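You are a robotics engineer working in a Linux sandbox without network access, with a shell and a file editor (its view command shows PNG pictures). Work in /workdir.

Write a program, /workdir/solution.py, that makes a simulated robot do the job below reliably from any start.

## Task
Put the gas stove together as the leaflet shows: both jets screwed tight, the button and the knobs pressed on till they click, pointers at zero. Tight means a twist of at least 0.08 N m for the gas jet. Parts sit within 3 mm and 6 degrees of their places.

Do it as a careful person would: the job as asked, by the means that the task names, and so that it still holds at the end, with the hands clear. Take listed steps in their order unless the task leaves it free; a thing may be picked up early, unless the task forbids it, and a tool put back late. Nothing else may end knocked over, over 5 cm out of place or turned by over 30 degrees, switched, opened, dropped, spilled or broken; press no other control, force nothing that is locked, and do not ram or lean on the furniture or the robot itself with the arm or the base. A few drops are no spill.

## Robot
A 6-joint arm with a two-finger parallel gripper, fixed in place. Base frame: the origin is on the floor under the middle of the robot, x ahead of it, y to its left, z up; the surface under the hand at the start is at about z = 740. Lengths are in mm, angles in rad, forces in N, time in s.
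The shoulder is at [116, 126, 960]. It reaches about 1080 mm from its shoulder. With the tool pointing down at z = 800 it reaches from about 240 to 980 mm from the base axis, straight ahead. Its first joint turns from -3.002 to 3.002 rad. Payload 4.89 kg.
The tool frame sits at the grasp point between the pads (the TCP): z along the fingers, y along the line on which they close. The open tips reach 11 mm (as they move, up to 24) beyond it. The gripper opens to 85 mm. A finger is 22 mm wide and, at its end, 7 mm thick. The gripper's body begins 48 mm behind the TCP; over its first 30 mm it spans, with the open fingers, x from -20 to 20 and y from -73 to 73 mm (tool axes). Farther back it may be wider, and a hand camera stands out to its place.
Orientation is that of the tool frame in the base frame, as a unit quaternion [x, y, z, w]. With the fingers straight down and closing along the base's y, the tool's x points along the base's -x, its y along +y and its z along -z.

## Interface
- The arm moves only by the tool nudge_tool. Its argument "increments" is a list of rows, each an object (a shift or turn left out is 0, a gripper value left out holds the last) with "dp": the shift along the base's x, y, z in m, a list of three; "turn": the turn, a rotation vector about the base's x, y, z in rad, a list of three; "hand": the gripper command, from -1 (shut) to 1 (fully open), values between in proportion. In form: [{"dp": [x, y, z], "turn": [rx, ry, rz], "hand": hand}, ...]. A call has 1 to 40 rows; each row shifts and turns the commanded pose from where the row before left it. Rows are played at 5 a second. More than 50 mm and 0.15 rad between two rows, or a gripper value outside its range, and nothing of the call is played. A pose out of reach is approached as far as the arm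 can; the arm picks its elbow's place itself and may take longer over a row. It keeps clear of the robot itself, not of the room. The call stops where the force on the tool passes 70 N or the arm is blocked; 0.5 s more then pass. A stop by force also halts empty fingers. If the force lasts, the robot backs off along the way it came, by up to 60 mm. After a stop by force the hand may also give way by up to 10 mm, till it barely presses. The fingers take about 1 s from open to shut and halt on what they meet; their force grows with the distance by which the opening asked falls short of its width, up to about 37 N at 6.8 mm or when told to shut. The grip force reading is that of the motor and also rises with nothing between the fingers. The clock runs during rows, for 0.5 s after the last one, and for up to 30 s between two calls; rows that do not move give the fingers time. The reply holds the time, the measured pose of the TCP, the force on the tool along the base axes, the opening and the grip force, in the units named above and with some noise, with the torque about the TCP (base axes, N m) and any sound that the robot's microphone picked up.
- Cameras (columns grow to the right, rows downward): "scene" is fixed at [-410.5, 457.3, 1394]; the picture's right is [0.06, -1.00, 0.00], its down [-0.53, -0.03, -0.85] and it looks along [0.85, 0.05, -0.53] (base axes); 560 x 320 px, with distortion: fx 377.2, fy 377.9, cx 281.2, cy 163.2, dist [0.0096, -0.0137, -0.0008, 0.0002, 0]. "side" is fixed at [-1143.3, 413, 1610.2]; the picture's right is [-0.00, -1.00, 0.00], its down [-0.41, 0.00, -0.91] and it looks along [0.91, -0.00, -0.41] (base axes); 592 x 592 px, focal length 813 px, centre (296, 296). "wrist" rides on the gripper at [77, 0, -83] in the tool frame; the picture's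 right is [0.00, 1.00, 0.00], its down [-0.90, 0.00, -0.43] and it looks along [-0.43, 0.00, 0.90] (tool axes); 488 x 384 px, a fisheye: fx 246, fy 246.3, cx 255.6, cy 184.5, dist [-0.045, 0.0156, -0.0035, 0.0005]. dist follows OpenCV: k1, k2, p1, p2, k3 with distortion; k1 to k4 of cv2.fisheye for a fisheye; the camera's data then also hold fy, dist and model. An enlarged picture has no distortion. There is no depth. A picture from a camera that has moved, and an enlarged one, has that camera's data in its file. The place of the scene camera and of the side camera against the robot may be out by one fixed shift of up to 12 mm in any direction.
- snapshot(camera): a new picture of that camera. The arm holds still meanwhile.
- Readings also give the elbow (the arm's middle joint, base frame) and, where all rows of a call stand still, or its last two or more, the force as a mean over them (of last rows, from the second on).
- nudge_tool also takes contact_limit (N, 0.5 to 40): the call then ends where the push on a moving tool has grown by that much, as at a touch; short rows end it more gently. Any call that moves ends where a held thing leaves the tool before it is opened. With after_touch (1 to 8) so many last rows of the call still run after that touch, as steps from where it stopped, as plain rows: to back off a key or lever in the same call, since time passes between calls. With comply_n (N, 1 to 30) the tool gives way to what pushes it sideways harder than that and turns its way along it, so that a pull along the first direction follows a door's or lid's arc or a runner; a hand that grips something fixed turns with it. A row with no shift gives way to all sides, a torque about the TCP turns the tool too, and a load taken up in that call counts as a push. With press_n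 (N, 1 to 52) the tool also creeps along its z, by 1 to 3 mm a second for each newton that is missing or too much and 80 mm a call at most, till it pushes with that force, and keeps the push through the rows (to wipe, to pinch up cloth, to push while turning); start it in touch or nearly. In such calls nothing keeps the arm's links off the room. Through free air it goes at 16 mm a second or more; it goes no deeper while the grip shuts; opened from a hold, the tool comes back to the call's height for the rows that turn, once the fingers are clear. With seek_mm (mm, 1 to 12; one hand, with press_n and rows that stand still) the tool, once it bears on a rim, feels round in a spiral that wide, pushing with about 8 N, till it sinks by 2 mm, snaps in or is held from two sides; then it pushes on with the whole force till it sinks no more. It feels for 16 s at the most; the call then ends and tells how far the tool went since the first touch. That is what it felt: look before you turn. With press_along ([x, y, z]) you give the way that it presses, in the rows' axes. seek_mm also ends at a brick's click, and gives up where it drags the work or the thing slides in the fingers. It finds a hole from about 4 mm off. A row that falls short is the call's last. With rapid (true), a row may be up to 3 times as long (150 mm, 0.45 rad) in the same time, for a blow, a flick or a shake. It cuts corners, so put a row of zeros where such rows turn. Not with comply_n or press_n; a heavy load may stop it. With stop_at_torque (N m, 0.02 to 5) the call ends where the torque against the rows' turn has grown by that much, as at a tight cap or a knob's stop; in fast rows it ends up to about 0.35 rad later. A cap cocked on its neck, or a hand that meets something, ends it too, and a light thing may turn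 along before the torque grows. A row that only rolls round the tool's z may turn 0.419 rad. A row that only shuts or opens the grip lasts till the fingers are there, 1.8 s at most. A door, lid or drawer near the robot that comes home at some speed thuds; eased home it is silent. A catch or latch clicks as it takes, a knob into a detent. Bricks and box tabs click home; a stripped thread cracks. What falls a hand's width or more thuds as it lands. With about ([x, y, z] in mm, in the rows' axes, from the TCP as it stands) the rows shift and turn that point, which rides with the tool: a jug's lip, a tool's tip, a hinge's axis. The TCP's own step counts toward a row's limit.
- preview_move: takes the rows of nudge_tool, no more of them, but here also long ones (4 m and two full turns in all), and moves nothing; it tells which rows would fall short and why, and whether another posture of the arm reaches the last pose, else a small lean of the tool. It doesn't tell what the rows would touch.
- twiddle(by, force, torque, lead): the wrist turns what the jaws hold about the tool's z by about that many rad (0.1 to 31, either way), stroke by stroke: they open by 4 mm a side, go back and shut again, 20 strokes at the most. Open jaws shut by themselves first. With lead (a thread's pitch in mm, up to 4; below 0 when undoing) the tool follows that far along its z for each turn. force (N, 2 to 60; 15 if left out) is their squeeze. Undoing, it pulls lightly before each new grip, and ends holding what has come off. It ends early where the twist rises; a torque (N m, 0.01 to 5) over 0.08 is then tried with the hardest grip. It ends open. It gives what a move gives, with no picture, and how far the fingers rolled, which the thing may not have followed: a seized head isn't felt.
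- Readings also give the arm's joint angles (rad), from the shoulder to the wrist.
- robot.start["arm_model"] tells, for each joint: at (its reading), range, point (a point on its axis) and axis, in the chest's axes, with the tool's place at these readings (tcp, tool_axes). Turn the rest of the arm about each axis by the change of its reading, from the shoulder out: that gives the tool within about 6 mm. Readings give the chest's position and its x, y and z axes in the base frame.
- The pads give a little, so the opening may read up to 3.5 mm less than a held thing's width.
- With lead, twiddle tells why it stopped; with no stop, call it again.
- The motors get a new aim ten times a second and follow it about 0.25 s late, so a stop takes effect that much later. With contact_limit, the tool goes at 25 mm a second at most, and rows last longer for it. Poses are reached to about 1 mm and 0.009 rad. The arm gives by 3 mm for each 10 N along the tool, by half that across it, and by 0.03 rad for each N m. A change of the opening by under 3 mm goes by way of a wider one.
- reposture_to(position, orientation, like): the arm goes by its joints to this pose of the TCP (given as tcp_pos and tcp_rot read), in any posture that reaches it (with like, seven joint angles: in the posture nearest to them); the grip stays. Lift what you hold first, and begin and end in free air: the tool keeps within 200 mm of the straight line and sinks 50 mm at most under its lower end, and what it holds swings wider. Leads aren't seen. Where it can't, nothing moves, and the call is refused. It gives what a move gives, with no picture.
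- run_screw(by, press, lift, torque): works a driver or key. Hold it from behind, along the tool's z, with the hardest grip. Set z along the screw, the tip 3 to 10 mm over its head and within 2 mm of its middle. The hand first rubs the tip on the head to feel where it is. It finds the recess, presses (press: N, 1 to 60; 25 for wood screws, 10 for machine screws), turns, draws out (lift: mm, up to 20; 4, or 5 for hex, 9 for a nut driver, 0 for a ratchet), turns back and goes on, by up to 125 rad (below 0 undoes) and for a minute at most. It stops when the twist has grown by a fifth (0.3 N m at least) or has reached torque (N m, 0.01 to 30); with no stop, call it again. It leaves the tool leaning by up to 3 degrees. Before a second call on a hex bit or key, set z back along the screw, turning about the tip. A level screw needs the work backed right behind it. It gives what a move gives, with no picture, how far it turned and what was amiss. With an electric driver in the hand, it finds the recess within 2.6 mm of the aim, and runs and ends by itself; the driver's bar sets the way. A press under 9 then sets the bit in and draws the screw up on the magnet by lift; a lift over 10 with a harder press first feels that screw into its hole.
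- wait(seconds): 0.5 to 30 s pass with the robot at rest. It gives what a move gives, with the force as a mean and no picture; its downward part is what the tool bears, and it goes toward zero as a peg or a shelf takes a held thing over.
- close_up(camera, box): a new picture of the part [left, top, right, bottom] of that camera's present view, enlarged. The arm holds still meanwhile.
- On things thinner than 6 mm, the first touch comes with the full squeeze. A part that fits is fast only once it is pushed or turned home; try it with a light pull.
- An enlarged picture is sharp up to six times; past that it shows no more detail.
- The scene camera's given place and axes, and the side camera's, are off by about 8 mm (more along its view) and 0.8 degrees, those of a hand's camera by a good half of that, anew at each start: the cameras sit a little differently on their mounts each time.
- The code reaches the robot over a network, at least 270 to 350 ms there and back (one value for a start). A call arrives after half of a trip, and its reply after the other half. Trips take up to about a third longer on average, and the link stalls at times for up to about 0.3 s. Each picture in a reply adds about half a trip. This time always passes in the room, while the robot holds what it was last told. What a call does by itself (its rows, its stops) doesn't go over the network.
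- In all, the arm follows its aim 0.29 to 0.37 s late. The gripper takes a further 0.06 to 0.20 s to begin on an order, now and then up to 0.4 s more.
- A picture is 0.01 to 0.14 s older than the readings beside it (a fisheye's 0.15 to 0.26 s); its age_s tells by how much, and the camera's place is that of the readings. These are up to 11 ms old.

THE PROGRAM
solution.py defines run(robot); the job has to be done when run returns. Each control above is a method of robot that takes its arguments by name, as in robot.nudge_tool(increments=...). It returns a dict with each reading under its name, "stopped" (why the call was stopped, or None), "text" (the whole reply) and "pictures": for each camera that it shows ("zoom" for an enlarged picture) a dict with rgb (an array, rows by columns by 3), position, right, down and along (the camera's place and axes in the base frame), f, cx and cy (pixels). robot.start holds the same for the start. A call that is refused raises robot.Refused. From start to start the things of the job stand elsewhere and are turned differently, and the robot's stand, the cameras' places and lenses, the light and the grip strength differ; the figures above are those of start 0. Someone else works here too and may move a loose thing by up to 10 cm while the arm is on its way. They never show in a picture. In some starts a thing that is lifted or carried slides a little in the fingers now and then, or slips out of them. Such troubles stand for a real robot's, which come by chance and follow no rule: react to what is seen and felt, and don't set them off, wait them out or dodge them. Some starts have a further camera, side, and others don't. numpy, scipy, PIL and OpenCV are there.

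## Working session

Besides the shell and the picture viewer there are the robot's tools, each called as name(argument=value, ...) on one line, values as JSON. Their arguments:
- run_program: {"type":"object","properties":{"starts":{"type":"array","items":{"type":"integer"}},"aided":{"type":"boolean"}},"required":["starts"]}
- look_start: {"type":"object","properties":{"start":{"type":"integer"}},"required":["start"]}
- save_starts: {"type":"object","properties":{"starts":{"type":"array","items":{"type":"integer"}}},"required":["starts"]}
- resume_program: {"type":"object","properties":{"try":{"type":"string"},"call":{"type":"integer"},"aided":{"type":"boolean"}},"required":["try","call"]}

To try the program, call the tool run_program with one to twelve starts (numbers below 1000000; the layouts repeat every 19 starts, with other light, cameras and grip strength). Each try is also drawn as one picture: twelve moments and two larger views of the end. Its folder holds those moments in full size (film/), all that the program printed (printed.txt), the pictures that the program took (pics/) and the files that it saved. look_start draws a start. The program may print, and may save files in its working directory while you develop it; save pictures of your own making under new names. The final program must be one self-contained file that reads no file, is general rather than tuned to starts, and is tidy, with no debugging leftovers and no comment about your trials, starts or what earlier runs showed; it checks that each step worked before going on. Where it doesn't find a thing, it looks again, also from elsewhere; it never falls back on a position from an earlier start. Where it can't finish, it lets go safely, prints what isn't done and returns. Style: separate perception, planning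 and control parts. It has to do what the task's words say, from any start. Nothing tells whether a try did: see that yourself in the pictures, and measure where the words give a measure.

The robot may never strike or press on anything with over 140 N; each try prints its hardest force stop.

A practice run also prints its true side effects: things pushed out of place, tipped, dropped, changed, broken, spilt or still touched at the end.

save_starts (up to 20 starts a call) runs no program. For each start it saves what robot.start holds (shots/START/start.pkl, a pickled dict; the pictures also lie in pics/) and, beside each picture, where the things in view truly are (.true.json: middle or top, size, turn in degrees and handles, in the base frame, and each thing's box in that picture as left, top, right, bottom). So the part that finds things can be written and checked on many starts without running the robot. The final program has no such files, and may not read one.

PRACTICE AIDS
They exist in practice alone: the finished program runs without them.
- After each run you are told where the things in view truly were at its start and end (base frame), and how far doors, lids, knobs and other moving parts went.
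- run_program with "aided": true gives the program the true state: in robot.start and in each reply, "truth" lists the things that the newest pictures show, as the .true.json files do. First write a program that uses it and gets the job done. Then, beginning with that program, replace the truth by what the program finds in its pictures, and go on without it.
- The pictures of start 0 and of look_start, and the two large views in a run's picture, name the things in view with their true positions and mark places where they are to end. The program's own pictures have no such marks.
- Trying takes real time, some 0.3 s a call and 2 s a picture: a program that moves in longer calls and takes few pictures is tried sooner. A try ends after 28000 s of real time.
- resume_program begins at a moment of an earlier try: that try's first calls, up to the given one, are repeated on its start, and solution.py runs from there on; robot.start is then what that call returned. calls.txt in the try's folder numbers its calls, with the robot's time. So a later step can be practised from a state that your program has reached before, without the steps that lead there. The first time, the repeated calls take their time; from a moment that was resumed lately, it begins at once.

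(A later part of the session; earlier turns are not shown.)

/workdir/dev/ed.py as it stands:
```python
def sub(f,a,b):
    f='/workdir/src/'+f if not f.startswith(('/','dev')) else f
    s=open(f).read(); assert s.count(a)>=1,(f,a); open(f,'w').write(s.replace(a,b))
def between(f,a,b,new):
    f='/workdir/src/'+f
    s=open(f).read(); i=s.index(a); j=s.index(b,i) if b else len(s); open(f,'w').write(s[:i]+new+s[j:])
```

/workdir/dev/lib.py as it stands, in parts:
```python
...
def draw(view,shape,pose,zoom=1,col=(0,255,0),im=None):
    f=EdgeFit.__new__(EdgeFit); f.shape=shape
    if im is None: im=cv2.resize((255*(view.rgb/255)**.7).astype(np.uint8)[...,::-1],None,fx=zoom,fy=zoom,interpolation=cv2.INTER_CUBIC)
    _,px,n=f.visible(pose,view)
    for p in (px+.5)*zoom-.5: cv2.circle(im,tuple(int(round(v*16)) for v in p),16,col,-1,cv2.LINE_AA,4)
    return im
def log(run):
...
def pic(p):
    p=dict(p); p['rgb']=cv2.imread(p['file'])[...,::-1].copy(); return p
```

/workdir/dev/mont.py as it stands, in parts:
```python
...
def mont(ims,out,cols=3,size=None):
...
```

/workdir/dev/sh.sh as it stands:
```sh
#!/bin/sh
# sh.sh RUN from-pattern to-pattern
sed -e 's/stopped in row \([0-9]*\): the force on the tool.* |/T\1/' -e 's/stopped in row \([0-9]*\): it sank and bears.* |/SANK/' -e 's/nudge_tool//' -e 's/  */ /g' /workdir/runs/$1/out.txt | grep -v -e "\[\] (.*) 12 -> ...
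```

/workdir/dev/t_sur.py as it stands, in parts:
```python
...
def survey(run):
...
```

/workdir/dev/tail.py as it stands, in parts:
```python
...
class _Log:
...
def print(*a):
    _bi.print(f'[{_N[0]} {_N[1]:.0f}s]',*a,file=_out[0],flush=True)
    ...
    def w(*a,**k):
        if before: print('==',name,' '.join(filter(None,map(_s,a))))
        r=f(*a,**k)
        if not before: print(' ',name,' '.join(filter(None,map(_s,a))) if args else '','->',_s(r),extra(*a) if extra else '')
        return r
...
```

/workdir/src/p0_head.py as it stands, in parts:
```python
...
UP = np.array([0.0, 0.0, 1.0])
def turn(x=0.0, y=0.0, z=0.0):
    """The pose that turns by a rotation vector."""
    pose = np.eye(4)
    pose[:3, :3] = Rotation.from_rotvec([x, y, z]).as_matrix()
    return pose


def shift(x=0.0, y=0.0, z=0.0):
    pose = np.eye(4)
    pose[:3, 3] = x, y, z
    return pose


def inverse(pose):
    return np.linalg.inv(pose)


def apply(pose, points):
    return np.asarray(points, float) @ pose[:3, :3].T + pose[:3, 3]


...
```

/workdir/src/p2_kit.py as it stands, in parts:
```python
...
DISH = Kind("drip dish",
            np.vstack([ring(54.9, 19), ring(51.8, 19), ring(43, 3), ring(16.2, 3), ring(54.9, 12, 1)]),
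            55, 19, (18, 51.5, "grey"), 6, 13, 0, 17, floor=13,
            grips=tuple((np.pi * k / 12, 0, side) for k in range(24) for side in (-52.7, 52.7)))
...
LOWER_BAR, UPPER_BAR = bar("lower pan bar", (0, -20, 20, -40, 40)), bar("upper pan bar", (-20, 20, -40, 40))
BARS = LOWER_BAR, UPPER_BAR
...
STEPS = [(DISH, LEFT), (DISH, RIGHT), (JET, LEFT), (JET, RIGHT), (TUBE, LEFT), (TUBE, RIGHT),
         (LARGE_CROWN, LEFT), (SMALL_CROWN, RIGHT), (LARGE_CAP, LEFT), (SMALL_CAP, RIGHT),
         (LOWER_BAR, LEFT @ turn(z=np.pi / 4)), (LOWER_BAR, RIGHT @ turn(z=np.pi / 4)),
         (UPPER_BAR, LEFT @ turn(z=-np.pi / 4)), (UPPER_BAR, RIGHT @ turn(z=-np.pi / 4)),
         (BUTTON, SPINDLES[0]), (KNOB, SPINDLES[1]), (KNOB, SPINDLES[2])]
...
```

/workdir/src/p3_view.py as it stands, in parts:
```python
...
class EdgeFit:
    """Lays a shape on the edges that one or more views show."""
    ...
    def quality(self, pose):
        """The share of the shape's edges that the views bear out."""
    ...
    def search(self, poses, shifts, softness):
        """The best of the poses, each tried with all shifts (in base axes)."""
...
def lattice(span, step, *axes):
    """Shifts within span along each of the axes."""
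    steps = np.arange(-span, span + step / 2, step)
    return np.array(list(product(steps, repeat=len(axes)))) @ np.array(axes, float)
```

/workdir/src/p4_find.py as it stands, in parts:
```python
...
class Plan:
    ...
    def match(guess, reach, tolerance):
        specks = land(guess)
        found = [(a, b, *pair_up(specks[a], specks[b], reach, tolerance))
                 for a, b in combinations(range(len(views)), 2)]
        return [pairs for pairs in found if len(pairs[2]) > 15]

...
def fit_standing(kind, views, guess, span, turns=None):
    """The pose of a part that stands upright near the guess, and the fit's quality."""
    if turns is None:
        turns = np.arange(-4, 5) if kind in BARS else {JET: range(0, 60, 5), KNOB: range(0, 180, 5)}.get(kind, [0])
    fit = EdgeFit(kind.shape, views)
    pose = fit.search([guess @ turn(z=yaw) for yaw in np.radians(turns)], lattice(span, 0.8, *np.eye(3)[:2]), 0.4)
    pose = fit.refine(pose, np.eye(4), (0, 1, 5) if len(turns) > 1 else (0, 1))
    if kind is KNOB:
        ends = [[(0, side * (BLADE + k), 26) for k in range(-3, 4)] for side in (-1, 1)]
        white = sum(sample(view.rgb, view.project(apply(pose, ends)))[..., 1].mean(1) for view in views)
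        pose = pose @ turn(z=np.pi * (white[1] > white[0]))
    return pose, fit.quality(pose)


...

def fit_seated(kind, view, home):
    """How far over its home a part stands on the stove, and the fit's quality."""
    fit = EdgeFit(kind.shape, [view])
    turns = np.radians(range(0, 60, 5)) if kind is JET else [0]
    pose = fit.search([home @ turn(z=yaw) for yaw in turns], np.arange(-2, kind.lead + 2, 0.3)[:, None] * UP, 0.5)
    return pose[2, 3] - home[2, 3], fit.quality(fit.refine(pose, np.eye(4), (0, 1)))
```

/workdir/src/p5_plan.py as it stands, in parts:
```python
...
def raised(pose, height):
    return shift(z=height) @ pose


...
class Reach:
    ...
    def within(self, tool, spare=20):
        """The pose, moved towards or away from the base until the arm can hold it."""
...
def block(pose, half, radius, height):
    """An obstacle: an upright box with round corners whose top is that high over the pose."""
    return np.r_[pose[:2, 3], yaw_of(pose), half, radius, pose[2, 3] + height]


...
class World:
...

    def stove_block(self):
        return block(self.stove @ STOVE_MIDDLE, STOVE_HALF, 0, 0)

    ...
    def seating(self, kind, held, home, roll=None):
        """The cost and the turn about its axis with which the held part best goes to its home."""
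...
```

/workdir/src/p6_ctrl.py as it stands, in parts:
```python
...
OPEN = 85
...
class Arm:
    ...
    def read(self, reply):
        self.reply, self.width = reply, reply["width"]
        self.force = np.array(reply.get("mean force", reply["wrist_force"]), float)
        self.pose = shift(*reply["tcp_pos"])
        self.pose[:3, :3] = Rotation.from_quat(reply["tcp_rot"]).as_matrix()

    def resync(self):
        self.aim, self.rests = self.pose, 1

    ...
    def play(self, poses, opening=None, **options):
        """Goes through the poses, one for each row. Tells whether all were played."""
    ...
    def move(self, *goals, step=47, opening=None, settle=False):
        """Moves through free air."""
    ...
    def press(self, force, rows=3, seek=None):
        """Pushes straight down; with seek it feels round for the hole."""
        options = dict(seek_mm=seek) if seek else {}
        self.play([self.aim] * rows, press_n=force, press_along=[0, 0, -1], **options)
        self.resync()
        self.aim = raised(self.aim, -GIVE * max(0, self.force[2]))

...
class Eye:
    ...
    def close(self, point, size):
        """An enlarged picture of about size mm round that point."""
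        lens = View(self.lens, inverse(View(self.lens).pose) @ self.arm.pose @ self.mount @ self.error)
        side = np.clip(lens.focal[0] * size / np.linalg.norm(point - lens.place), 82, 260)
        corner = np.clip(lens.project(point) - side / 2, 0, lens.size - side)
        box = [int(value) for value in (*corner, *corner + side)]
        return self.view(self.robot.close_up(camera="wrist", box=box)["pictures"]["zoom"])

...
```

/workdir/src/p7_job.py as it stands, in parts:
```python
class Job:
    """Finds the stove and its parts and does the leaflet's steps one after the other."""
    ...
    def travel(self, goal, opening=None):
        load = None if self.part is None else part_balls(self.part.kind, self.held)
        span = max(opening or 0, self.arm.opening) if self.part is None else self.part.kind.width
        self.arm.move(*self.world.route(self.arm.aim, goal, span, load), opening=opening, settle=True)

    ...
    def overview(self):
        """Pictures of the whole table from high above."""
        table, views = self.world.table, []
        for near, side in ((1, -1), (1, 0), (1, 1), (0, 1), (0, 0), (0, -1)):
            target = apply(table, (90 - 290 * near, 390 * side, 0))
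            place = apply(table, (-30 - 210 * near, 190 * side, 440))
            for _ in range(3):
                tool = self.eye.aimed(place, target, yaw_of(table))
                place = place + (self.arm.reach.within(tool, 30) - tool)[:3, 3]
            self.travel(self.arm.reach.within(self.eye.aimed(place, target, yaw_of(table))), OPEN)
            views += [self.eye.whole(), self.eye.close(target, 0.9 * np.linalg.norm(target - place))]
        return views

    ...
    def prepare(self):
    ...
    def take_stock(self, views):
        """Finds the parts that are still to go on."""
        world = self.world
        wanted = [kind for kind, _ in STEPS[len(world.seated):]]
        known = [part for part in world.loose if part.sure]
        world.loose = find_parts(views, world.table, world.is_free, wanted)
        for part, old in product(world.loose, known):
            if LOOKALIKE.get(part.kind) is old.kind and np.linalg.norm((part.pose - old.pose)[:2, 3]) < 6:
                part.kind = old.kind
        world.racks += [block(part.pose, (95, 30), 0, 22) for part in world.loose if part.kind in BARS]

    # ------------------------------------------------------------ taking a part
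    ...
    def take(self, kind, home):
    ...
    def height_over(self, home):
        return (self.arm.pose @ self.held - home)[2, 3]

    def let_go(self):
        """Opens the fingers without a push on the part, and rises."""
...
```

View /workdir/pics/a.png

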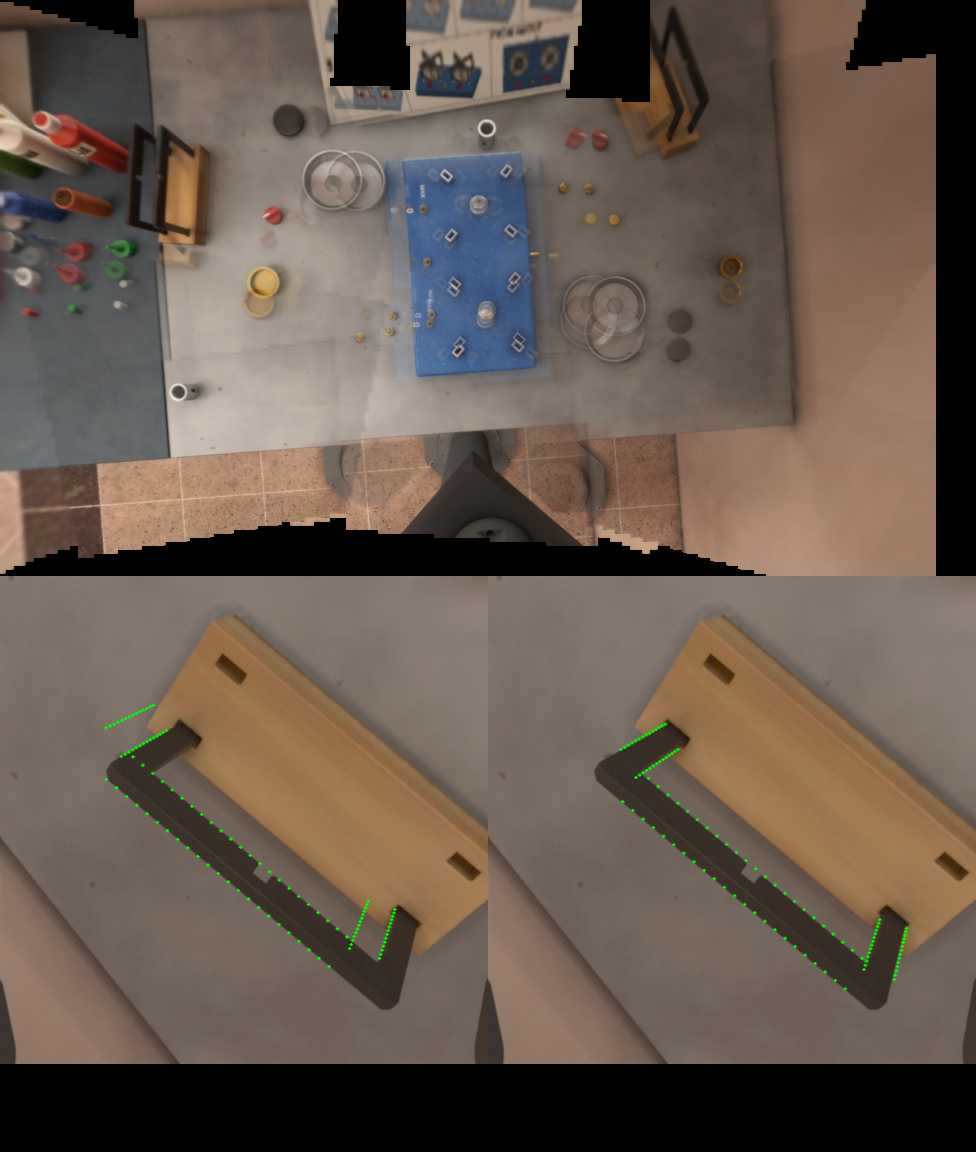

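```bash
cd /workdir && python3 - <<'EOF'
exec(open('/workdir/dev/ed.py').read())
sub('p4_find.py','''    pose = fit.search([guess @ turn(z=yaw) for yaw in np.radians(turns)], lattice(span, 0.8, *np.eye(3)[:2]), 0.4)
''','''    along = guess[:3, 0] * (2.5 if kind in BARS else 1)
    pose = fit.search([guess @ turn(z=yaw) for yaw in np.radians(turns)], lattice(span, 0.8, along, guess[:3, 1]), 0.4)
''')
sub('p4_find.py','def fit_seated(','''def fit_lean(view, home):
    """How far the beam of a bar that stands in its sockets leans aside (in base axes), and the fit's quality."""
    fit = EdgeFit(LOWER_BAR.shape, [view])
    pose = fit.search([home @ turn(x=lean) for lean in np.arange(-0.13, 0.131, 0.004)], np.zeros((1, 3)), 0.3)
    return apply(pose, 86.5 * UP) - apply(home, 86.5 * UP), fit.quality(pose)


def fit_seated(''')
sub('p7_job.py','''        world.racks += [block(part.pose, (95, 30), 0, 22) for part in world.loose if part.kind in BARS]
''','''        world.note_racks()
''')
sub('p5_plan.py','''    def stove_block(self):''','''    def note_racks(self):
        racks = [block(part.pose, (95, 30), 0, 22) for part in self.loose if part.kind in BARS]
        self.racks = racks + [old for old in self.racks if all(np.hypot(*(old - new)[:2]) > 15 for new in racks)]

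    def stove_block(self):''')
sub('p7_job.py','''(90 - 290 * near, 390 * side, 0)''','''(150 - 350 * near, 390 * side, 0)''')
sub('p7_job.py','''(-30 - 210 * near, 190 * side, 440)''','''(30 - 270 * near, 190 * side, 440)''')
EOF
cat > dev/x_bars.py <<'EOF'

def run(robot):
    j=Job(robot); j.prepare(); arm,w=j.arm,j.world
    arm.move(raised(arm.aim,1060-arm.aim[2,3]),opening=OPEN,settle=True)
    def err(home):
        e=inverse(home)@arm.pose@j.held
        return 'feet '+' '.join(str(apply(e,(x,0,0)).round(1)) for x in (-70.7,70.7))+' F '+str((home[:3,:3].T@arm.force).round(1))+' T '+str((home[:3,:3].T@arm.reply['wrist_torque']).round(2))
    for n,(kind,place) in enumerate(STEPS[10:14]):
        print('==',kind.name)
        j.take(kind,w.home(kind,place))
        home=w.home(kind,place)@turn(z=w.seating(kind,j.held,w.home(kind,place))[1])
        j.travel(raised(home@inverse(j.held),40))
        view=j.eye.close(apply(home,(0,0,60)),190)
        pitch=0
        if kind is UPPER_BAR:
            lean,q=fit_lean(view,home@turn(z=np.pi/2)); pitch=lean@home[:3,0]/78; print('lean',lean@home[:3,0],q)
        tool=lambda h,p=0: home@shift(z=h)@turn(y=p)@inverse(j.held)
        arm.move(tool(19+70*abs(pitch),pitch),step=20,settle=True); print(err(home))
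        low=max(5,75*abs(pitch)+.5)
        poses=[tool(h,pitch) for h in np.arange(18+70*abs(pitch),low,-1.5)]+[tool(low*s,pitch*s) for s in (1,.8,.6,.4,.2,0)]+[tool(-1),tool(-2)]
        arm.play(poses,contact_limit=3); print(err(home))
        if j.height_over(home)>1.5:
            arm.play([arm.aim]*8,press_n=4,press_along=[0,0,-1],comply_n=1); arm.resync(); print(err(home))
        if j.height_over(home)>1.5:
            arm.press(6,seek=2); print(err(home))
        if kind is LOWER_BAR and n==1:
            arm.play([shift(*home[:3,1]*1.5)@arm.aim]*3); print('bias',err(home))
        j.let_go()
        arm.move(arm.reach.within(raised(arm.aim,60),8),opening=OPEN,settle=True)
        view=j.eye.close(apply(home,(0,0,60)),190)
        lean,q=fit_lean(view,home); print('after',lean@home[:3,1],q)
        w.seated.append((kind,place))
EOF
python3 dev/mkstate.py 013_start0 013_start1 013_start16 013_start17 012_start3 012_start12 012_start13 && dev/build.sh dev/state.py dev/x_bars.py dev/tail.py
```

```text
013_start0 n 10 rms 0.17 q 0.83 z 785.66 err [-0.9  4.3  5.3] t 1.5 2.7 3.3
013_start1 n 10 rms 0.17 q 0.81 z 785.92 err [-0.3 -1.   8. ] t 2.4 3.3 2.8
013_start17 n 10 rms 0.14 q 0.8 z 786.16 err [ 0.2  1.8 -3.5] t 2.0 3.8 3.3
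1556 solution.py
```

run_program(starts=[0,16,17,3,13])

```text
start 0: the program ran to its end; ended at 169 s after 65 calls; force stops 0; side effects: none; picture: runs/014_start0/film.png
truly, at the start (base frame, mm): gas stove body middle [527.0, 476.0, 775.0], turned -47.0 degrees; drip dish middle [389.0, 709.0, 749.0], turned -42.0 degrees; mixer tube middle [286.0, 556.0, 760.0], turned 157.0 degrees; large flame crown middle [146.0, 642.0, 752.0], turned 115.0 degrees; large burner cap middle [362.0, 356.0, 747.0], turned -82.0 degrees; lower pan bar middle [286.0, 800.0, 793.0], turned 50.0 degrees; upper pan bar middle [255.0, 825.0, 793.0], turned 50.0 degrees; drip dish middle [788.0, 374.0, 749.0], turned -46.0 degrees; mixer tube middle [459.0, 230.0, 760.0], turned 89.0 degrees; small flame crown middle [844.0, 115.0, 752.0], turned -178.0 degrees; small burner cap middle [633.0, 134.0, 747.0], turned -33.0 degrees; lower pan bar middle [837.0, 279.0, 793.0], turned 42.0 degrees; upper pan bar middle [864.0, 249.0, 793.0], turned 42.0 degrees; gas jet middle [288.0, 455.0, 748.0], turned 13.0 degrees; stove knob middle [307.0, 634.0, 753.0], turned -53.0 degrees; gas jet middle [378.0, 252.0, 748.0], turned 139.0 degrees
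truly, at the end (base frame, mm): gas stove body middle [527.0, 476.0, 775.0], turned -47.0 degrees; drip dish middle [389.0, 709.0, 749.0], turned -42.0 degrees; mixer tube middle [286.0, 556.0, 760.0], turned 157.0 degrees; large flame crown middle [146.0, 642.0, 752.0], turned 115.0 degrees; large burner cap middle [362.0, 356.0, 747.0], turned -82.0 degrees; lower pan bar middle [475.0, 551.0, 834.0], turned -2.0 degrees; upper pan bar middle [475.0, 551.0, 834.0], turned 88.0 degrees; drip dish middle [788.0, 374.0, 749.0], turned -46.0 degrees; mixer tube middle [459.0, 230.0, 760.0], turned 89.0 degrees; small flame crown middle [844.0, 115.0, 752.0], turned -178.0 degrees; small burner cap middle [633.0, 134.0, 747.0], turned -33.0 degrees; lower pan bar middle [599.0, 420.0, 834.0], turned -2.0 degrees; upper pan bar middle [598.0, 420.0, 834.0], turned 88.0 degrees; gas jet middle [288.0, 455.0, 748.0], turned 13.0 degrees; stove knob middle [307.0, 634.0, 753.0], turned -53.0 degrees; gas jet middle [378.0, 252.0, 748.0], turned 139.0 degrees

start 16: the program ran to its end; ended at 217 s after 82 calls; force stops 0; side effects: none; picture: runs/014_start16/film.png
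truly, at the start (base frame, mm): gas stove body middle [416.0, 347.0, 775.0], turned -135.0 degrees; drip dish middle [382.0, 609.0, 749.0], turned 40.0 degrees; mixer tube middle [-53.0, 575.0, 760.0], turned -37.0 degrees; large flame crown middle [158.0, 581.0, 752.0], turned -68.0 degrees; large burner cap middle [416.0, 747.0, 747.0], turned -6.0 degrees; lower pan bar middle [196.0, 781.0, 793.0], turned 37.0 degrees; upper pan bar middle [172.0, 813.0, 793.0], turned 37.0 degrees; drip dish middle [494.0, 130.0, 749.0], turned 47.0 degrees; mixer tube middle [602.0, 480.0, 760.0], turned 21.0 degrees; small flame crown middle [686.0, 16.0, 752.0], turned -180.0 degrees; small burner cap middle [551.0, 19.0, 747.0], turned 160.0 degrees; lower pan bar middle [818.0, 317.0, 793.0], turned 62.0 degrees; upper pan bar middle [853.0, 298.0, 793.0], turned 62.0 degrees; gas jet middle [234.0, 398.0, 748.0], turned 170.0 degrees; stove knob middle [263.0, 652.0, 753.0], turned -108.0 degrees; gas jet middle [628.0, 310.0, 748.0], turned 28.0 degrees
truly, at the end (base frame, mm): gas stove body middle [416.0, 347.0, 775.0], turned -135.0 degrees; drip dish middle [382.0, 609.0, 749.0], turned 40.0 degrees; mixer tube middle [-53.0, 575.0, 760.0], turned -37.0 degrees; large flame crown middle [158.0, 581.0, 752.0], turned -68.0 degrees; large burner cap middle [416.0, 747.0, 747.0], turned -6.0 degrees; lower pan bar middle [489.0, 401.0, 834.0], turned 90.0 degrees; upper pan bar middle [362.0, 273.0, 834.0], turned 0.0 degrees; drip dish middle [494.0, 130.0, 749.0], turned 47.0 degrees; mixer tube middle [602.0, 480.0, 760.0], turned 21.0 degrees; small flame crown middle [686.0, 16.0, 752.0], turned -180.0 degrees; small burner cap middle [551.0, 19.0, 747.0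], turned 160.0 degrees; lower pan bar middle [362.0, 273.0, 834.0], turned 90.0 degrees; upper pan bar middle [489.0, 401.0, 834.0], turned 0.0 degrees; gas jet middle [234.0, 398.0, 748.0], turned 170.0 degrees; stove knob middle [263.0, 652.0, 753.0], turned -108.0 degrees; gas jet middle [628.0, 310.0, 748.0], turned 28.0 degrees

start 17: the program ran to its end; ended at 235 s after 96 calls; force stops 0; side effects: none; picture: runs/014_start17/film.png
truly, at the start (base frame, mm): gas stove body middle [557.0, 379.0, 775.0], turned -42.0 degrees; drip dish middle [416.0, 614.0, 749.0], turned -54.0 degrees; mixer tube middle [267.0, 748.0, 760.0], turned 20.0 degrees; large flame crown middle [354.0, 518.0, 752.0], turned -38.0 degrees; large burner cap middle [308.0, 336.0, 747.0], turned 151.0 degrees; lower pan bar middle [328.0, 675.0, 793.0], turned 45.0 degrees; upper pan bar middle [300.0, 704.0, 793.0], turned 45.0 degrees; drip dish middle [792.0, 225.0, 749.0], turned 51.0 degrees; mixer tube middle [524.0, 30.0, 760.0], turned 9.0 degrees; small flame crown middle [475.0, 189.0, 752.0], turned -106.0 degrees; small burner cap middle [1002.0, 79.0, 747.0], turned 145.0 degrees; lower pan bar middle [870.0, 166.0, 793.0], turned 45.0 degrees; upper pan bar middle [899.0, 138.0, 793.0], turned 45.0 degrees; gas jet middle [255.0, 453.0, 748.0], turned -106.0 degrees; stove knob middle [195.0, 473.0, 753.0], turned -5.0 degrees; gas jet middle [708.0, 175.0, 748.0], turned 25.0 degrees
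truly, at the end (base frame, mm): gas stove body middle [557.0, 379.0, 775.0], turned -42.0 degrees; drip dish middle [416.0, 614.0, 749.0], turned -54.0 degrees; mixer tube middle [267.0, 748.0, 760.0], turned 20.0 degrees; large flame crown middle [354.0, 518.0, 752.0], turned -38.0 degrees; large burner cap middle [308.0, 336.0, 747.0], turned 151.0 degrees; lower pan bar middle [500.0, 450.0, 834.0], turned 3.0 degrees; upper pan bar middle [633.0, 329.0, 834.0], turned 93.0 degrees; drip dish middle [792.0, 225.0, 749.0], turned 51.0 degrees; mixer tube middle [524.0, 30.0, 760.0], turned 9.0 degrees; small flame crown middle [475.0, 189.0, 752.0], turned -106.0 degrees; small burner cap middle [1002.0, 79.0, 747.0], turned 145.0 degrees; lower pan bar middle [633.0, 328.0, 834.0], turned 2.0 degrees; upper pan bar middle [500.0, 450.0, 834.0], turned 92.0 degrees; gas jet middle [255.0, 453.0, 748.0], turned -106.0 degrees; stove knob middle [195.0, 473.0, 753.0], turned -5.0 degrees; gas jet middle [708.0, 175.0, 748.0], turned 25.0 degrees

start 3: the program ran to its end; ended at 150 s after 58 calls; force stops 0; side effects: none; picture: runs/014_start3/film.png
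truly, at the start (base frame, mm): gas stove body middle [488.0, 604.0, 775.0], turned -46.0 degrees; drip dish middle [383.0, 857.0, 749.0], turned -43.0 degrees; mixer tube middle [233.0, 624.0, 760.0], turned -48.0 degrees; large flame crown middle [377.0, 432.0, 752.0], turned 49.0 degrees; large burner cap middle [82.0, 697.0, 747.0], turned -165.0 degrees; lower pan bar middle [306.0, 906.0, 793.0], turned 43.0 degrees; upper pan bar middle [279.0, 936.0, 793.0], turned 43.0 degrees; drip dish middle [735.0, 472.0, 749.0], turned -54.0 degrees; mixer tube middle [455.0, 319.0, 760.0], turned 103.0 degrees; small flame crown middle [581.0, 376.0, 752.0], turned -152.0 degrees; small burner cap middle [523.0, 176.0, 747.0], turned 165.0 degrees; lower pan bar middle [775.0, 302.0, 793.0], turned 63.0 degrees; upper pan bar middle [811.0, 284.0, 793.0], turned 63.0 degrees; gas jet middle [149.0, 652.0, 748.0], turned 106.0 degrees; stove knob middle [285.0, 709.0, 753.0], turned -72.0 degrees; gas jet middle [481.0, 277.0, 748.0], turned 169.0 degrees
truly, at the end (base frame, mm): gas stove body middle [488.0, 604.0, 775.0], turned -46.0 degrees; drip dish middle [383.0, 857.0, 749.0], turned -43.0 degrees; mixer tube middle [233.0, 624.0, 760.0], turned -48.0 degrees; large flame crown middle [377.0, 432.0, 752.0], turned 49.0 degrees; large burner cap middle [82.0, 697.0, 747.0], turned -165.0 degrees; lower pan bar middle [435.0, 678.0, 834.0], turned -1.0 degrees; upper pan bar middle [435.0, 677.0, 834.0], turned 89.0 degrees; drip dish middle [735.0, 472.0, 749.0], turned -54.0 degrees; mixer tube middle [455.0, 319.0, 760.0], turned 103.0 degrees; small flame crown middle [581.0, 376.0, 752.0], turned -152.0 degrees; small burner cap middle [523.0, 176.0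, 747.0], turned 165.0 degrees; lower pan bar middle [560.0, 549.0, 834.0], turned -1.0 degrees; upper pan bar middle [560.0, 549.0, 834.0], turned 89.0 degrees; gas jet middle [149.0, 652.0, 748.0], turned 106.0 degrees; stove knob middle [285.0, 709.0, 753.0], turned -72.0 degrees; gas jet middle [481.0, 277.0, 748.0], turned 169.0 degrees

start 13: the program ran to its end; ended at 179 s after 65 calls; force stops 0; side effects: none; picture: runs/014_start13/film.png
truly, at the start (base frame, mm): gas stove body middle [525.0, 370.0, 775.0], turned 51.0 degrees; drip dish middle [461.0, 679.0, 749.0], turned -45.0 degrees; mixer tube middle [332.0, 476.0, 760.0], turned -147.0 degrees; large flame crown middle [420.0, 518.0, 752.0], turned 127.0 degrees; large burner cap middle [108.0, 503.0, 747.0], turned 87.0 degrees; lower pan bar middle [379.0, 767.0, 793.0], turned 44.0 degrees; upper pan bar middle [351.0, 796.0, 793.0], turned 44.0 degrees; drip dish middle [839.0, 324.0, 749.0], turned -48.0 degrees; mixer tube middle [523.0, 0.0, 760.0], turned -94.0 degrees; small flame crown middle [695.0, 279.0, 752.0], turned 99.0 degrees; small burner cap middle [799.0, -31.0, 747.0], turned 115.0 degrees; lower pan bar middle [926.0, 253.0, 793.0], turned 27.0 degrees; upper pan bar middle [944.0, 217.0, 793.0], turned 27.0 degrees; gas jet middle [274.0, 569.0, 748.0], turned -180.0 degrees; stove knob middle [228.0, 489.0, 753.0], turned -35.0 degrees; gas jet middle [617.0, 230.0, 748.0], turned -30.0 degrees
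truly, at the end (base frame, mm): gas stove body middle [525.0, 370.0, 775.0], turned 51.0 degrees; drip dish middle [461.0, 679.0, 749.0], turned -45.0 degrees; mixer tube middle [332.0, 476.0, 760.0], turned -147.0 degrees; large flame crown middle [420.0, 518.0, 752.0], turned 127.0 degrees; large burner cap middle [108.0, 503.0, 747.0], turned 87.0 degrees; lower pan bar middle [571.0, 448.0, 834.0], turned 96.0 degrees; upper pan bar middle [572.0, 448.0, 834.0], turned 6.0 degrees; drip dish middle [839.0, 324.0, 749.0], turned -48.0 degrees; mixer tube middle [523.0, 0.0, 760.0], turned -94.0 degrees; small flame crown middle [695.0, 279.0, 752.0], turned 99.0 degrees; small burner cap middle [799.0, -31.0, 747.0], turned 115.0 degrees; lower pan bar middle [457.0, 308.0, 834.0], turned 96.0 degrees; upper pan bar middle [457.0, 308.0, 834.0], turned 6.0 degrees; gas jet middle [274.0, 569.0, 748.0], turned -180.0 degrees; stove knob middle [228.0, 489.0, 753.0], turned -35.0 degrees; gas jet middle [617.0, 230.0, 748.0], turned -30.0 degrees
```

```bash
cd /workdir; for s in 0 16 17 3 13; do echo "#### $s"; dev/sh.sh 014_start$s "==" "" | grep -v -e notch -e fit_standing -e "take ->" -e contact_limit | sed 's/^\[\([0-9]*\) [0-9]*s\]/\1/; s/\(lean\|after\) \(-\?[0-9]*\.[0-9]\)[0-9]* \(-\?0\.[0-9][0-9]\)[0-9]*/\1 \2 \3/'; done
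```

```text
#### 0
1 == lower pan bar
11 feet [-71.1 0.4 19.5] [70.3 0.5 19.7] F [ 0. 0.1 -1.9] T [-0.01 -0. -0.02]
12 feet [-70.3 0.2 -0.1] [71.1 0.3 0.1] F [-0.2 -0. -2.5] T [0. 0. 0.02]
16 after 5.7 0.79
16 == lower pan bar
26 feet [-71.5 -0.2 19.9] [69.9 -0.1 19.3] F [ 0.1 0.1 -2.1] T [-0.04 -0. -0.02]
27 feet [-70.3 0.4 -0.4] [71.1 0.5 0. ] F [-0.4 0.5 -2.2] T [-0.02 -0. -0.01]
28 bias feet [-70.2 1. -0.2] [71.2 1.1 0.2] F [ 0.4 -1. -1.2] T [-0.1 0.02 -0.01]
32 after 0.5 0.94
32 == upper pan bar
41 lean 5.3 0.71
43 feet [-72.1 -0.1 29.2] [68.9 0.3 19.5] F [ 0. 0.3 -1.7] T [-0.01 0.14 -0.01]
44 feet [-70.9 0.7 0.1] [70.5 0.7 0.1] F [-1.1 0.1 -2. ] T [-0.02 0.06 0.02]
48 after 0.5 0.85
48 == upper pan bar
58 lean 0.8 0.80
59 feet [-71.3 -1.7 20.6] [70.1 -2. 19.2] F [ 0.2 -0.2 -1.8] T [ 0.02 -0.04 0. ]
60 feet [-71. -1.3 12.7] [70.4 -1.6 11.3] F [-1. 0.1 -1.9] T [ 0.03 -0.08 0.01]
61 {'press_n': 4, 'comply_n': 1} z 891.1 F [-0.2, -0.4, -2.4] w 6.2 | | 
61 feet [-71.1 -0.6 1.7] [70.3 -0.9 0.3] F [ 0.1 0.4 -1.8] T [-0.01 -0.01 0.03]
65 after 0.1 0.83
#### 16
1 == lower pan bar
10 feet [-71.8 -0.9 18.9] [69.6 -0.7 18.7] F [ 0.2 0.1 -1.9] T [ 0. 0.02 -0.03]
11 feet [-71. -0.9 0.1] [70.4 -0.7 -0.1] F [-0. -0.4 -1.7] T [-0. -0.03 -0.01]
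15 after -3.2 0.66
15 == lower pan bar
17 == overview 
44 feet [-70.3 1.5 19. ] [71.1 0.9 19.4] F [ 0.3 -0.4 -2.3] T [ 0. 0.01 -0.01]
45 feet [-70.6 0.9 -0.1] [70.8 0.3 -0.1] F [ 0.2 -0.1 -2.4] T [-0.02 0.03 0.01]
46 bias feet [-70.6 1.2 -0.3] [70.8 1. -0.1] F [-0. -1.3 -1.5] T [-0.17 -0.01 0.1 ]
50 after 3.6 0.73
50 == upper pan bar
58 lean -3.9 0.74
59 feet [-71.1 -0.4 19. ] [70.1 0.1 25.8] F [ 0.4 0.2 -1.9] T [ 0.03 -0.05 0. ]
60 feet [-71.7 0.3 11.1] [69.5 0.8 17.9] F [ 1.4 -0.3 -0.9] T [-0.01 -0.02 0.03]
61 {'press_n': 4, 'comply_n': 1} z 897.4 F [-0.1, 0.3, -2.4] w 6.2 | | 
61 feet [-70.8 0. 2.3] [70.4 0.5 9.7] F [ 0.8 -0.1 -1.5] T [-0.03 -0.04 0. ]
62 {'press_n': 6, 'seek_mm': 2} z 890.2 F [-1.2, 0.0, 0.6] w 6.2 | SANK 
62 feet [-69.2 0.5 -1.6] [72.2 0.7 0.4] F [ 1.2 -0.6 3.6] T [-0.02 -0.03 -0.04]
68 after -0.1 0.79
68 == upper pan bar
76 lean 3.6 0.67
77 feet [-70.9 0.3 25.5] [70.3 0.8 19.5] F [-0.3 0.2 -2. ] T [-0.02 0.1 -0.03]
78 feet [-70.3 -0. 0.2] [71.1 0.4 0.2] F [-1.2 1.1 -2.2] T [ 0.03 0.13 -0.05]
82 after 0.8 0.79
#### 17
1 == lower pan bar
11 feet [-69.4 0.8 18.8] [72. 1.1 19. ] F [ 0.1 0.1 -1.8] T [-0.01 -0.01 0.02]
12 feet [-70.3 0.8 -0. ] [71.1 1.1 0.2] F [-0.3 -0.2 -1.4] T [ 0. 0. -0.02]
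17 after -0.5 0.61
17 == lower pan bar
28 feet [-71.2 -1.2 19.9] [70.2 -1.8 19.5] F [ 0.1 -0.2 -2. ] T [-0.03 -0.03 -0.02]
29 feet [-71.5 -0.4 11.6] [69.9 -0.8 11.6] F [ 0.4 -1.5 -2.5] T [0.01 0.01 0.02]
30 {'press_n': 4, 'comply_n': 1} z 892.8 F [-0.2, 0.1, -2.7] w 5.8 | | 
30 feet [-71.2 0.1 2. ] [70.2 -0.5 2. ] F [ 0.5 0.4 -1.5] T [0.04 0.03 0.02]
31 {'press_n': 6, 'seek_mm': 2} z 890.6 F [3.0, 1.9, 3.9] w 6.9 | | 
31 feet [-71.3 2.1 -0.2] [70. -3.3 -0.2] F [0.1 0.3 3.5] T [ 0.13 -0.05 0.66]
32 bias feet [-71.3 1.8 0. ] [70.1 -1.9 -0.6] F [1.6 0.2 3.1] T [ 0.04 -0.2 0.49]
38 after -0.1 0.66
38 == upper pan bar
51 lean -0.1 0.77
53 feet [-70.7 -0.7 17.8] [70.7 -1.3 17.8] F [-0.1 0.3 -1.9] T [ 0.02 -0.03 -0.01]
54 feet [-70.9 -0. 0.3] [70.5 -0.2 0.3] F [ 0.2 -0.3 -1.9] T [-0.02 -0.07 0.05]
59 after 0.5 0.84
59 == upper pan bar
59 == overview 
88 lean -0.1 0.76
90 feet [-72. -0.9 17.9] [69.4 -0.9 18.2] F [ 0.1 0.1 -1.7] T [0.02 0.03 0.01]
91 feet [-70.2 -1.1 0.1] [71.2 -1.1 0.3] F [-0.3 -0.1 -2. ] T [ 0.03 0.01 -0.03]
96 after -0.5 0.84
#### 3
1 == lower pan bar
10 feet [-70.4 -0.7 19.1] [71. -0.5 19.2] F [-0.2 0.2 -2. ] T [-0.02 -0.08 -0.01]
11 feet [-70.6 -0.4 -0.1] [70.8 -0.2 0. ] F [-0.5 -0. -2. ] T [ 0.03 -0.08 0. ]
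15 after 0.1 0.86
15 == lower pan bar
24 feet [-71. -0.5 18.7] [70.4 0.2 18.7] F [ 0. -0.2 -2. ] T [-0.01 -0.02 -0.01]
25 feet [-70.7 0.4 0.5] [70.7 0.2 0.1] F [ 0.3 0.2 -2.3] T [ 0. -0.01 0.01]
26 bias feet [-70.7 0.6 0.1] [70.7 0.4 0.1] F [ 1. -1.3 -1. ] T [-0.15 -0.08 0.04]
30 after 0.1 0.85
30 == upper pan bar
38 lean 0.1 0.70
39 feet [-70.6 0.2 19.2] [70.8 0. 18.7] F [-0. 0.2 -1.9] T [-0.01 -0.11 0.02]
40 feet [-70.6 0.6 0. ] [70.8 0.4 -0.2] F [ 0.5 -0.3 -1.7] T [ 0.01 -0.1 0. ]
44 after 0.1 0.87
44 == upper pan bar
52 lean 0.5 0.74
53 feet [-70.6 -0.9 19.9] [70.8 -0.4 19.1] F [ 0.1 -0.1 -2.2] T [ 0.01 -0.06 -0.04]
54 feet [-70.8 -0.2 0.2] [70.6 0.2 0. ] F [ 0.4 0.2 -2.1] T [ 0.02 -0.01 -0.02]
58 after 0.1 0.64
#### 13
1 == lower pan bar
10 feet [-69.4 0.4 18.3] [72. -0.3 19.1] F [-0.2 -0.2 -2.2] T [ 0.01 -0.08 0.02]
11 feet [-70.3 0.3 -0. ] [71.1 -0.4 0.5] F [-0.5 0.4 -1.9] T [ 0.01 -0.02 0. ]
15 after -0.1 0.76
15 == lower pan bar
26 feet [-71.3 -0.6 18.7] [70.1 -0.2 18.7] F [-0.1 0. -2. ] T [ 0.03 -0.01 -0.02]
27 feet [-71.3 -1.1 0.1] [70.1 -0.7 0.1] F [ 0.5 -0.4 -1.8] T [-0.01 -0.02 -0.03]
28 bias feet [-70.8 0.7 0.2] [70.6 0.7 -0. ] F [-0.9 -1.2 -0.7] T [-0.15 0.02 -0.07]
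32 after -7.4 0.77
32 == upper pan bar
40 lean 0.5 0.69
41 feet [-70.1 0.3 19.2] [71.3 0.1 18.3] F [-0.2 -0.1 -2.4] T [-0. -0.12 0. ]
42 feet [-70.9 0.4 11.8] [70.5 0.2 10.9] F [-1. -0.5 -2. ] T [ 0.03 -0.11 -0.02]
43 {'press_n': 4, 'comply_n': 1} z 890.2 F [0.1, -0.2, -0.4] w 5.9 | | 
43 feet [-70.9 0.3 0.9] [70.5 0.1 0. ] F [-0.1 -0.1 -1.7] T [ 0.03 -0.03 -0.02]
47 after -0.1 0.83
47 == upper pan bar
55 lean 7.0 0.80
56 feet [-70.5 0.3 31.1] [70.3 0.6 18.7] F [ 0.3 0.1 -2.3] T [-0.02 -0.06 0.01]
57 feet [-70.6 0.2 13.7] [70.2 0.4 1. ] F [-0.4 -0.8 -2. ] T [-0.04 0. -0.02]
58 {'press_n': 4, 'comply_n': 1} z 894.8 F [-1.8, 0.1, 2.0] w 5.6 | | 
58 feet [-70.7 0.3 12. ] [70.3 0.6 0.5] F [-1.7 -0.1 2. ] T [ 0.01 -0.11 -0.06]
59 {'press_n': 6, 'seek_mm': 2} z 890.2 F [-3.7, -2.5, 6.0] w 6.4 | | 
59 feet [-76.7 -2.6 7.9] [64.1 1. -4.3] F [-2.7 -0.7 4.1] T [-0.09 0.04 -0.69]
65 after -0.1 0.75
```

```bash
cd /workdir && cat > dev/held.py <<'EOF'
exec(open('/workdir/dev/t_sur.py').read().split("if __name__")[0])
import re
KINDS={k.name:k for k,_ in STEPS}
def P(m): x,y,z,a,t=map(float,m); return shift(x,y,z)@turn(z=np.radians(a))
def tool_of(r):
    T=shift(*r['tcp_pos']); T[:3,:3]=Rotation.from_quat(r['tcp_rot']).as_matrix(); return T
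def samples(run):
    """(kind, standing view, standing pose, held view, tool, nominal held)"""
    j,_,_=survey(run); L=log(run); out=[]; stand={}
    for ln in open(f'/workdir/runs/{run}/out.txt'):
        m=re.match(r'\[(\d+) \d+s\]\s+(\w+) ([a-z ]+?) [\[(]',ln)
        if not m or m[3] not in KINDS: continue
        c=int(m[1]); ps=re.findall(r'\((\S+) (\S+) (\S+) y(\S+) t(\S+)\)',ln); k=KINDS[m[3]]
        if m[2]=='fit_standing' and ' 10 ->' in ln: stand[k]=(c,P(ps[1]))
        if m[2]=='fit_held' and k in stand:
            c0,pose=stand[k]; g=next(i for i in range(c0,c) if L[i][0]=='nudge_tool' and L[i][1]['increments'][0].get('hand')==-1)
            held=inverse(tool_of(L[g][2]))@pose
            if k is not DISH: held[1,3]=0
            t=next(i for i in range(c,0,-1) if 'tcp_pos' in L[i][2])
            out.append((k,j.eye.view(pic(L[c0][2]['pictures']['zoom'])),pose,j.eye.view(pic(L[c][2]['pictures']['zoom'])),tool_of(L[t][2]),held,run,c))
    return out
EOF
python3 - <<'EOF'
exec(open('/workdir/dev/held.py').read())
S=samples('013_start0'); ims=[]; seen=set()
for k,v0,p,v,T,h,_,_ in S:
    if k in seen or k in BARS or k is DISH: continue
    seen.add(k); ims+=[draw(v0,k.shape,p),draw(v,k.shape,T@h)]
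mont(ims,'/workdir/pics/a.png',4,440)
EOF
```

```text
(no output)
```

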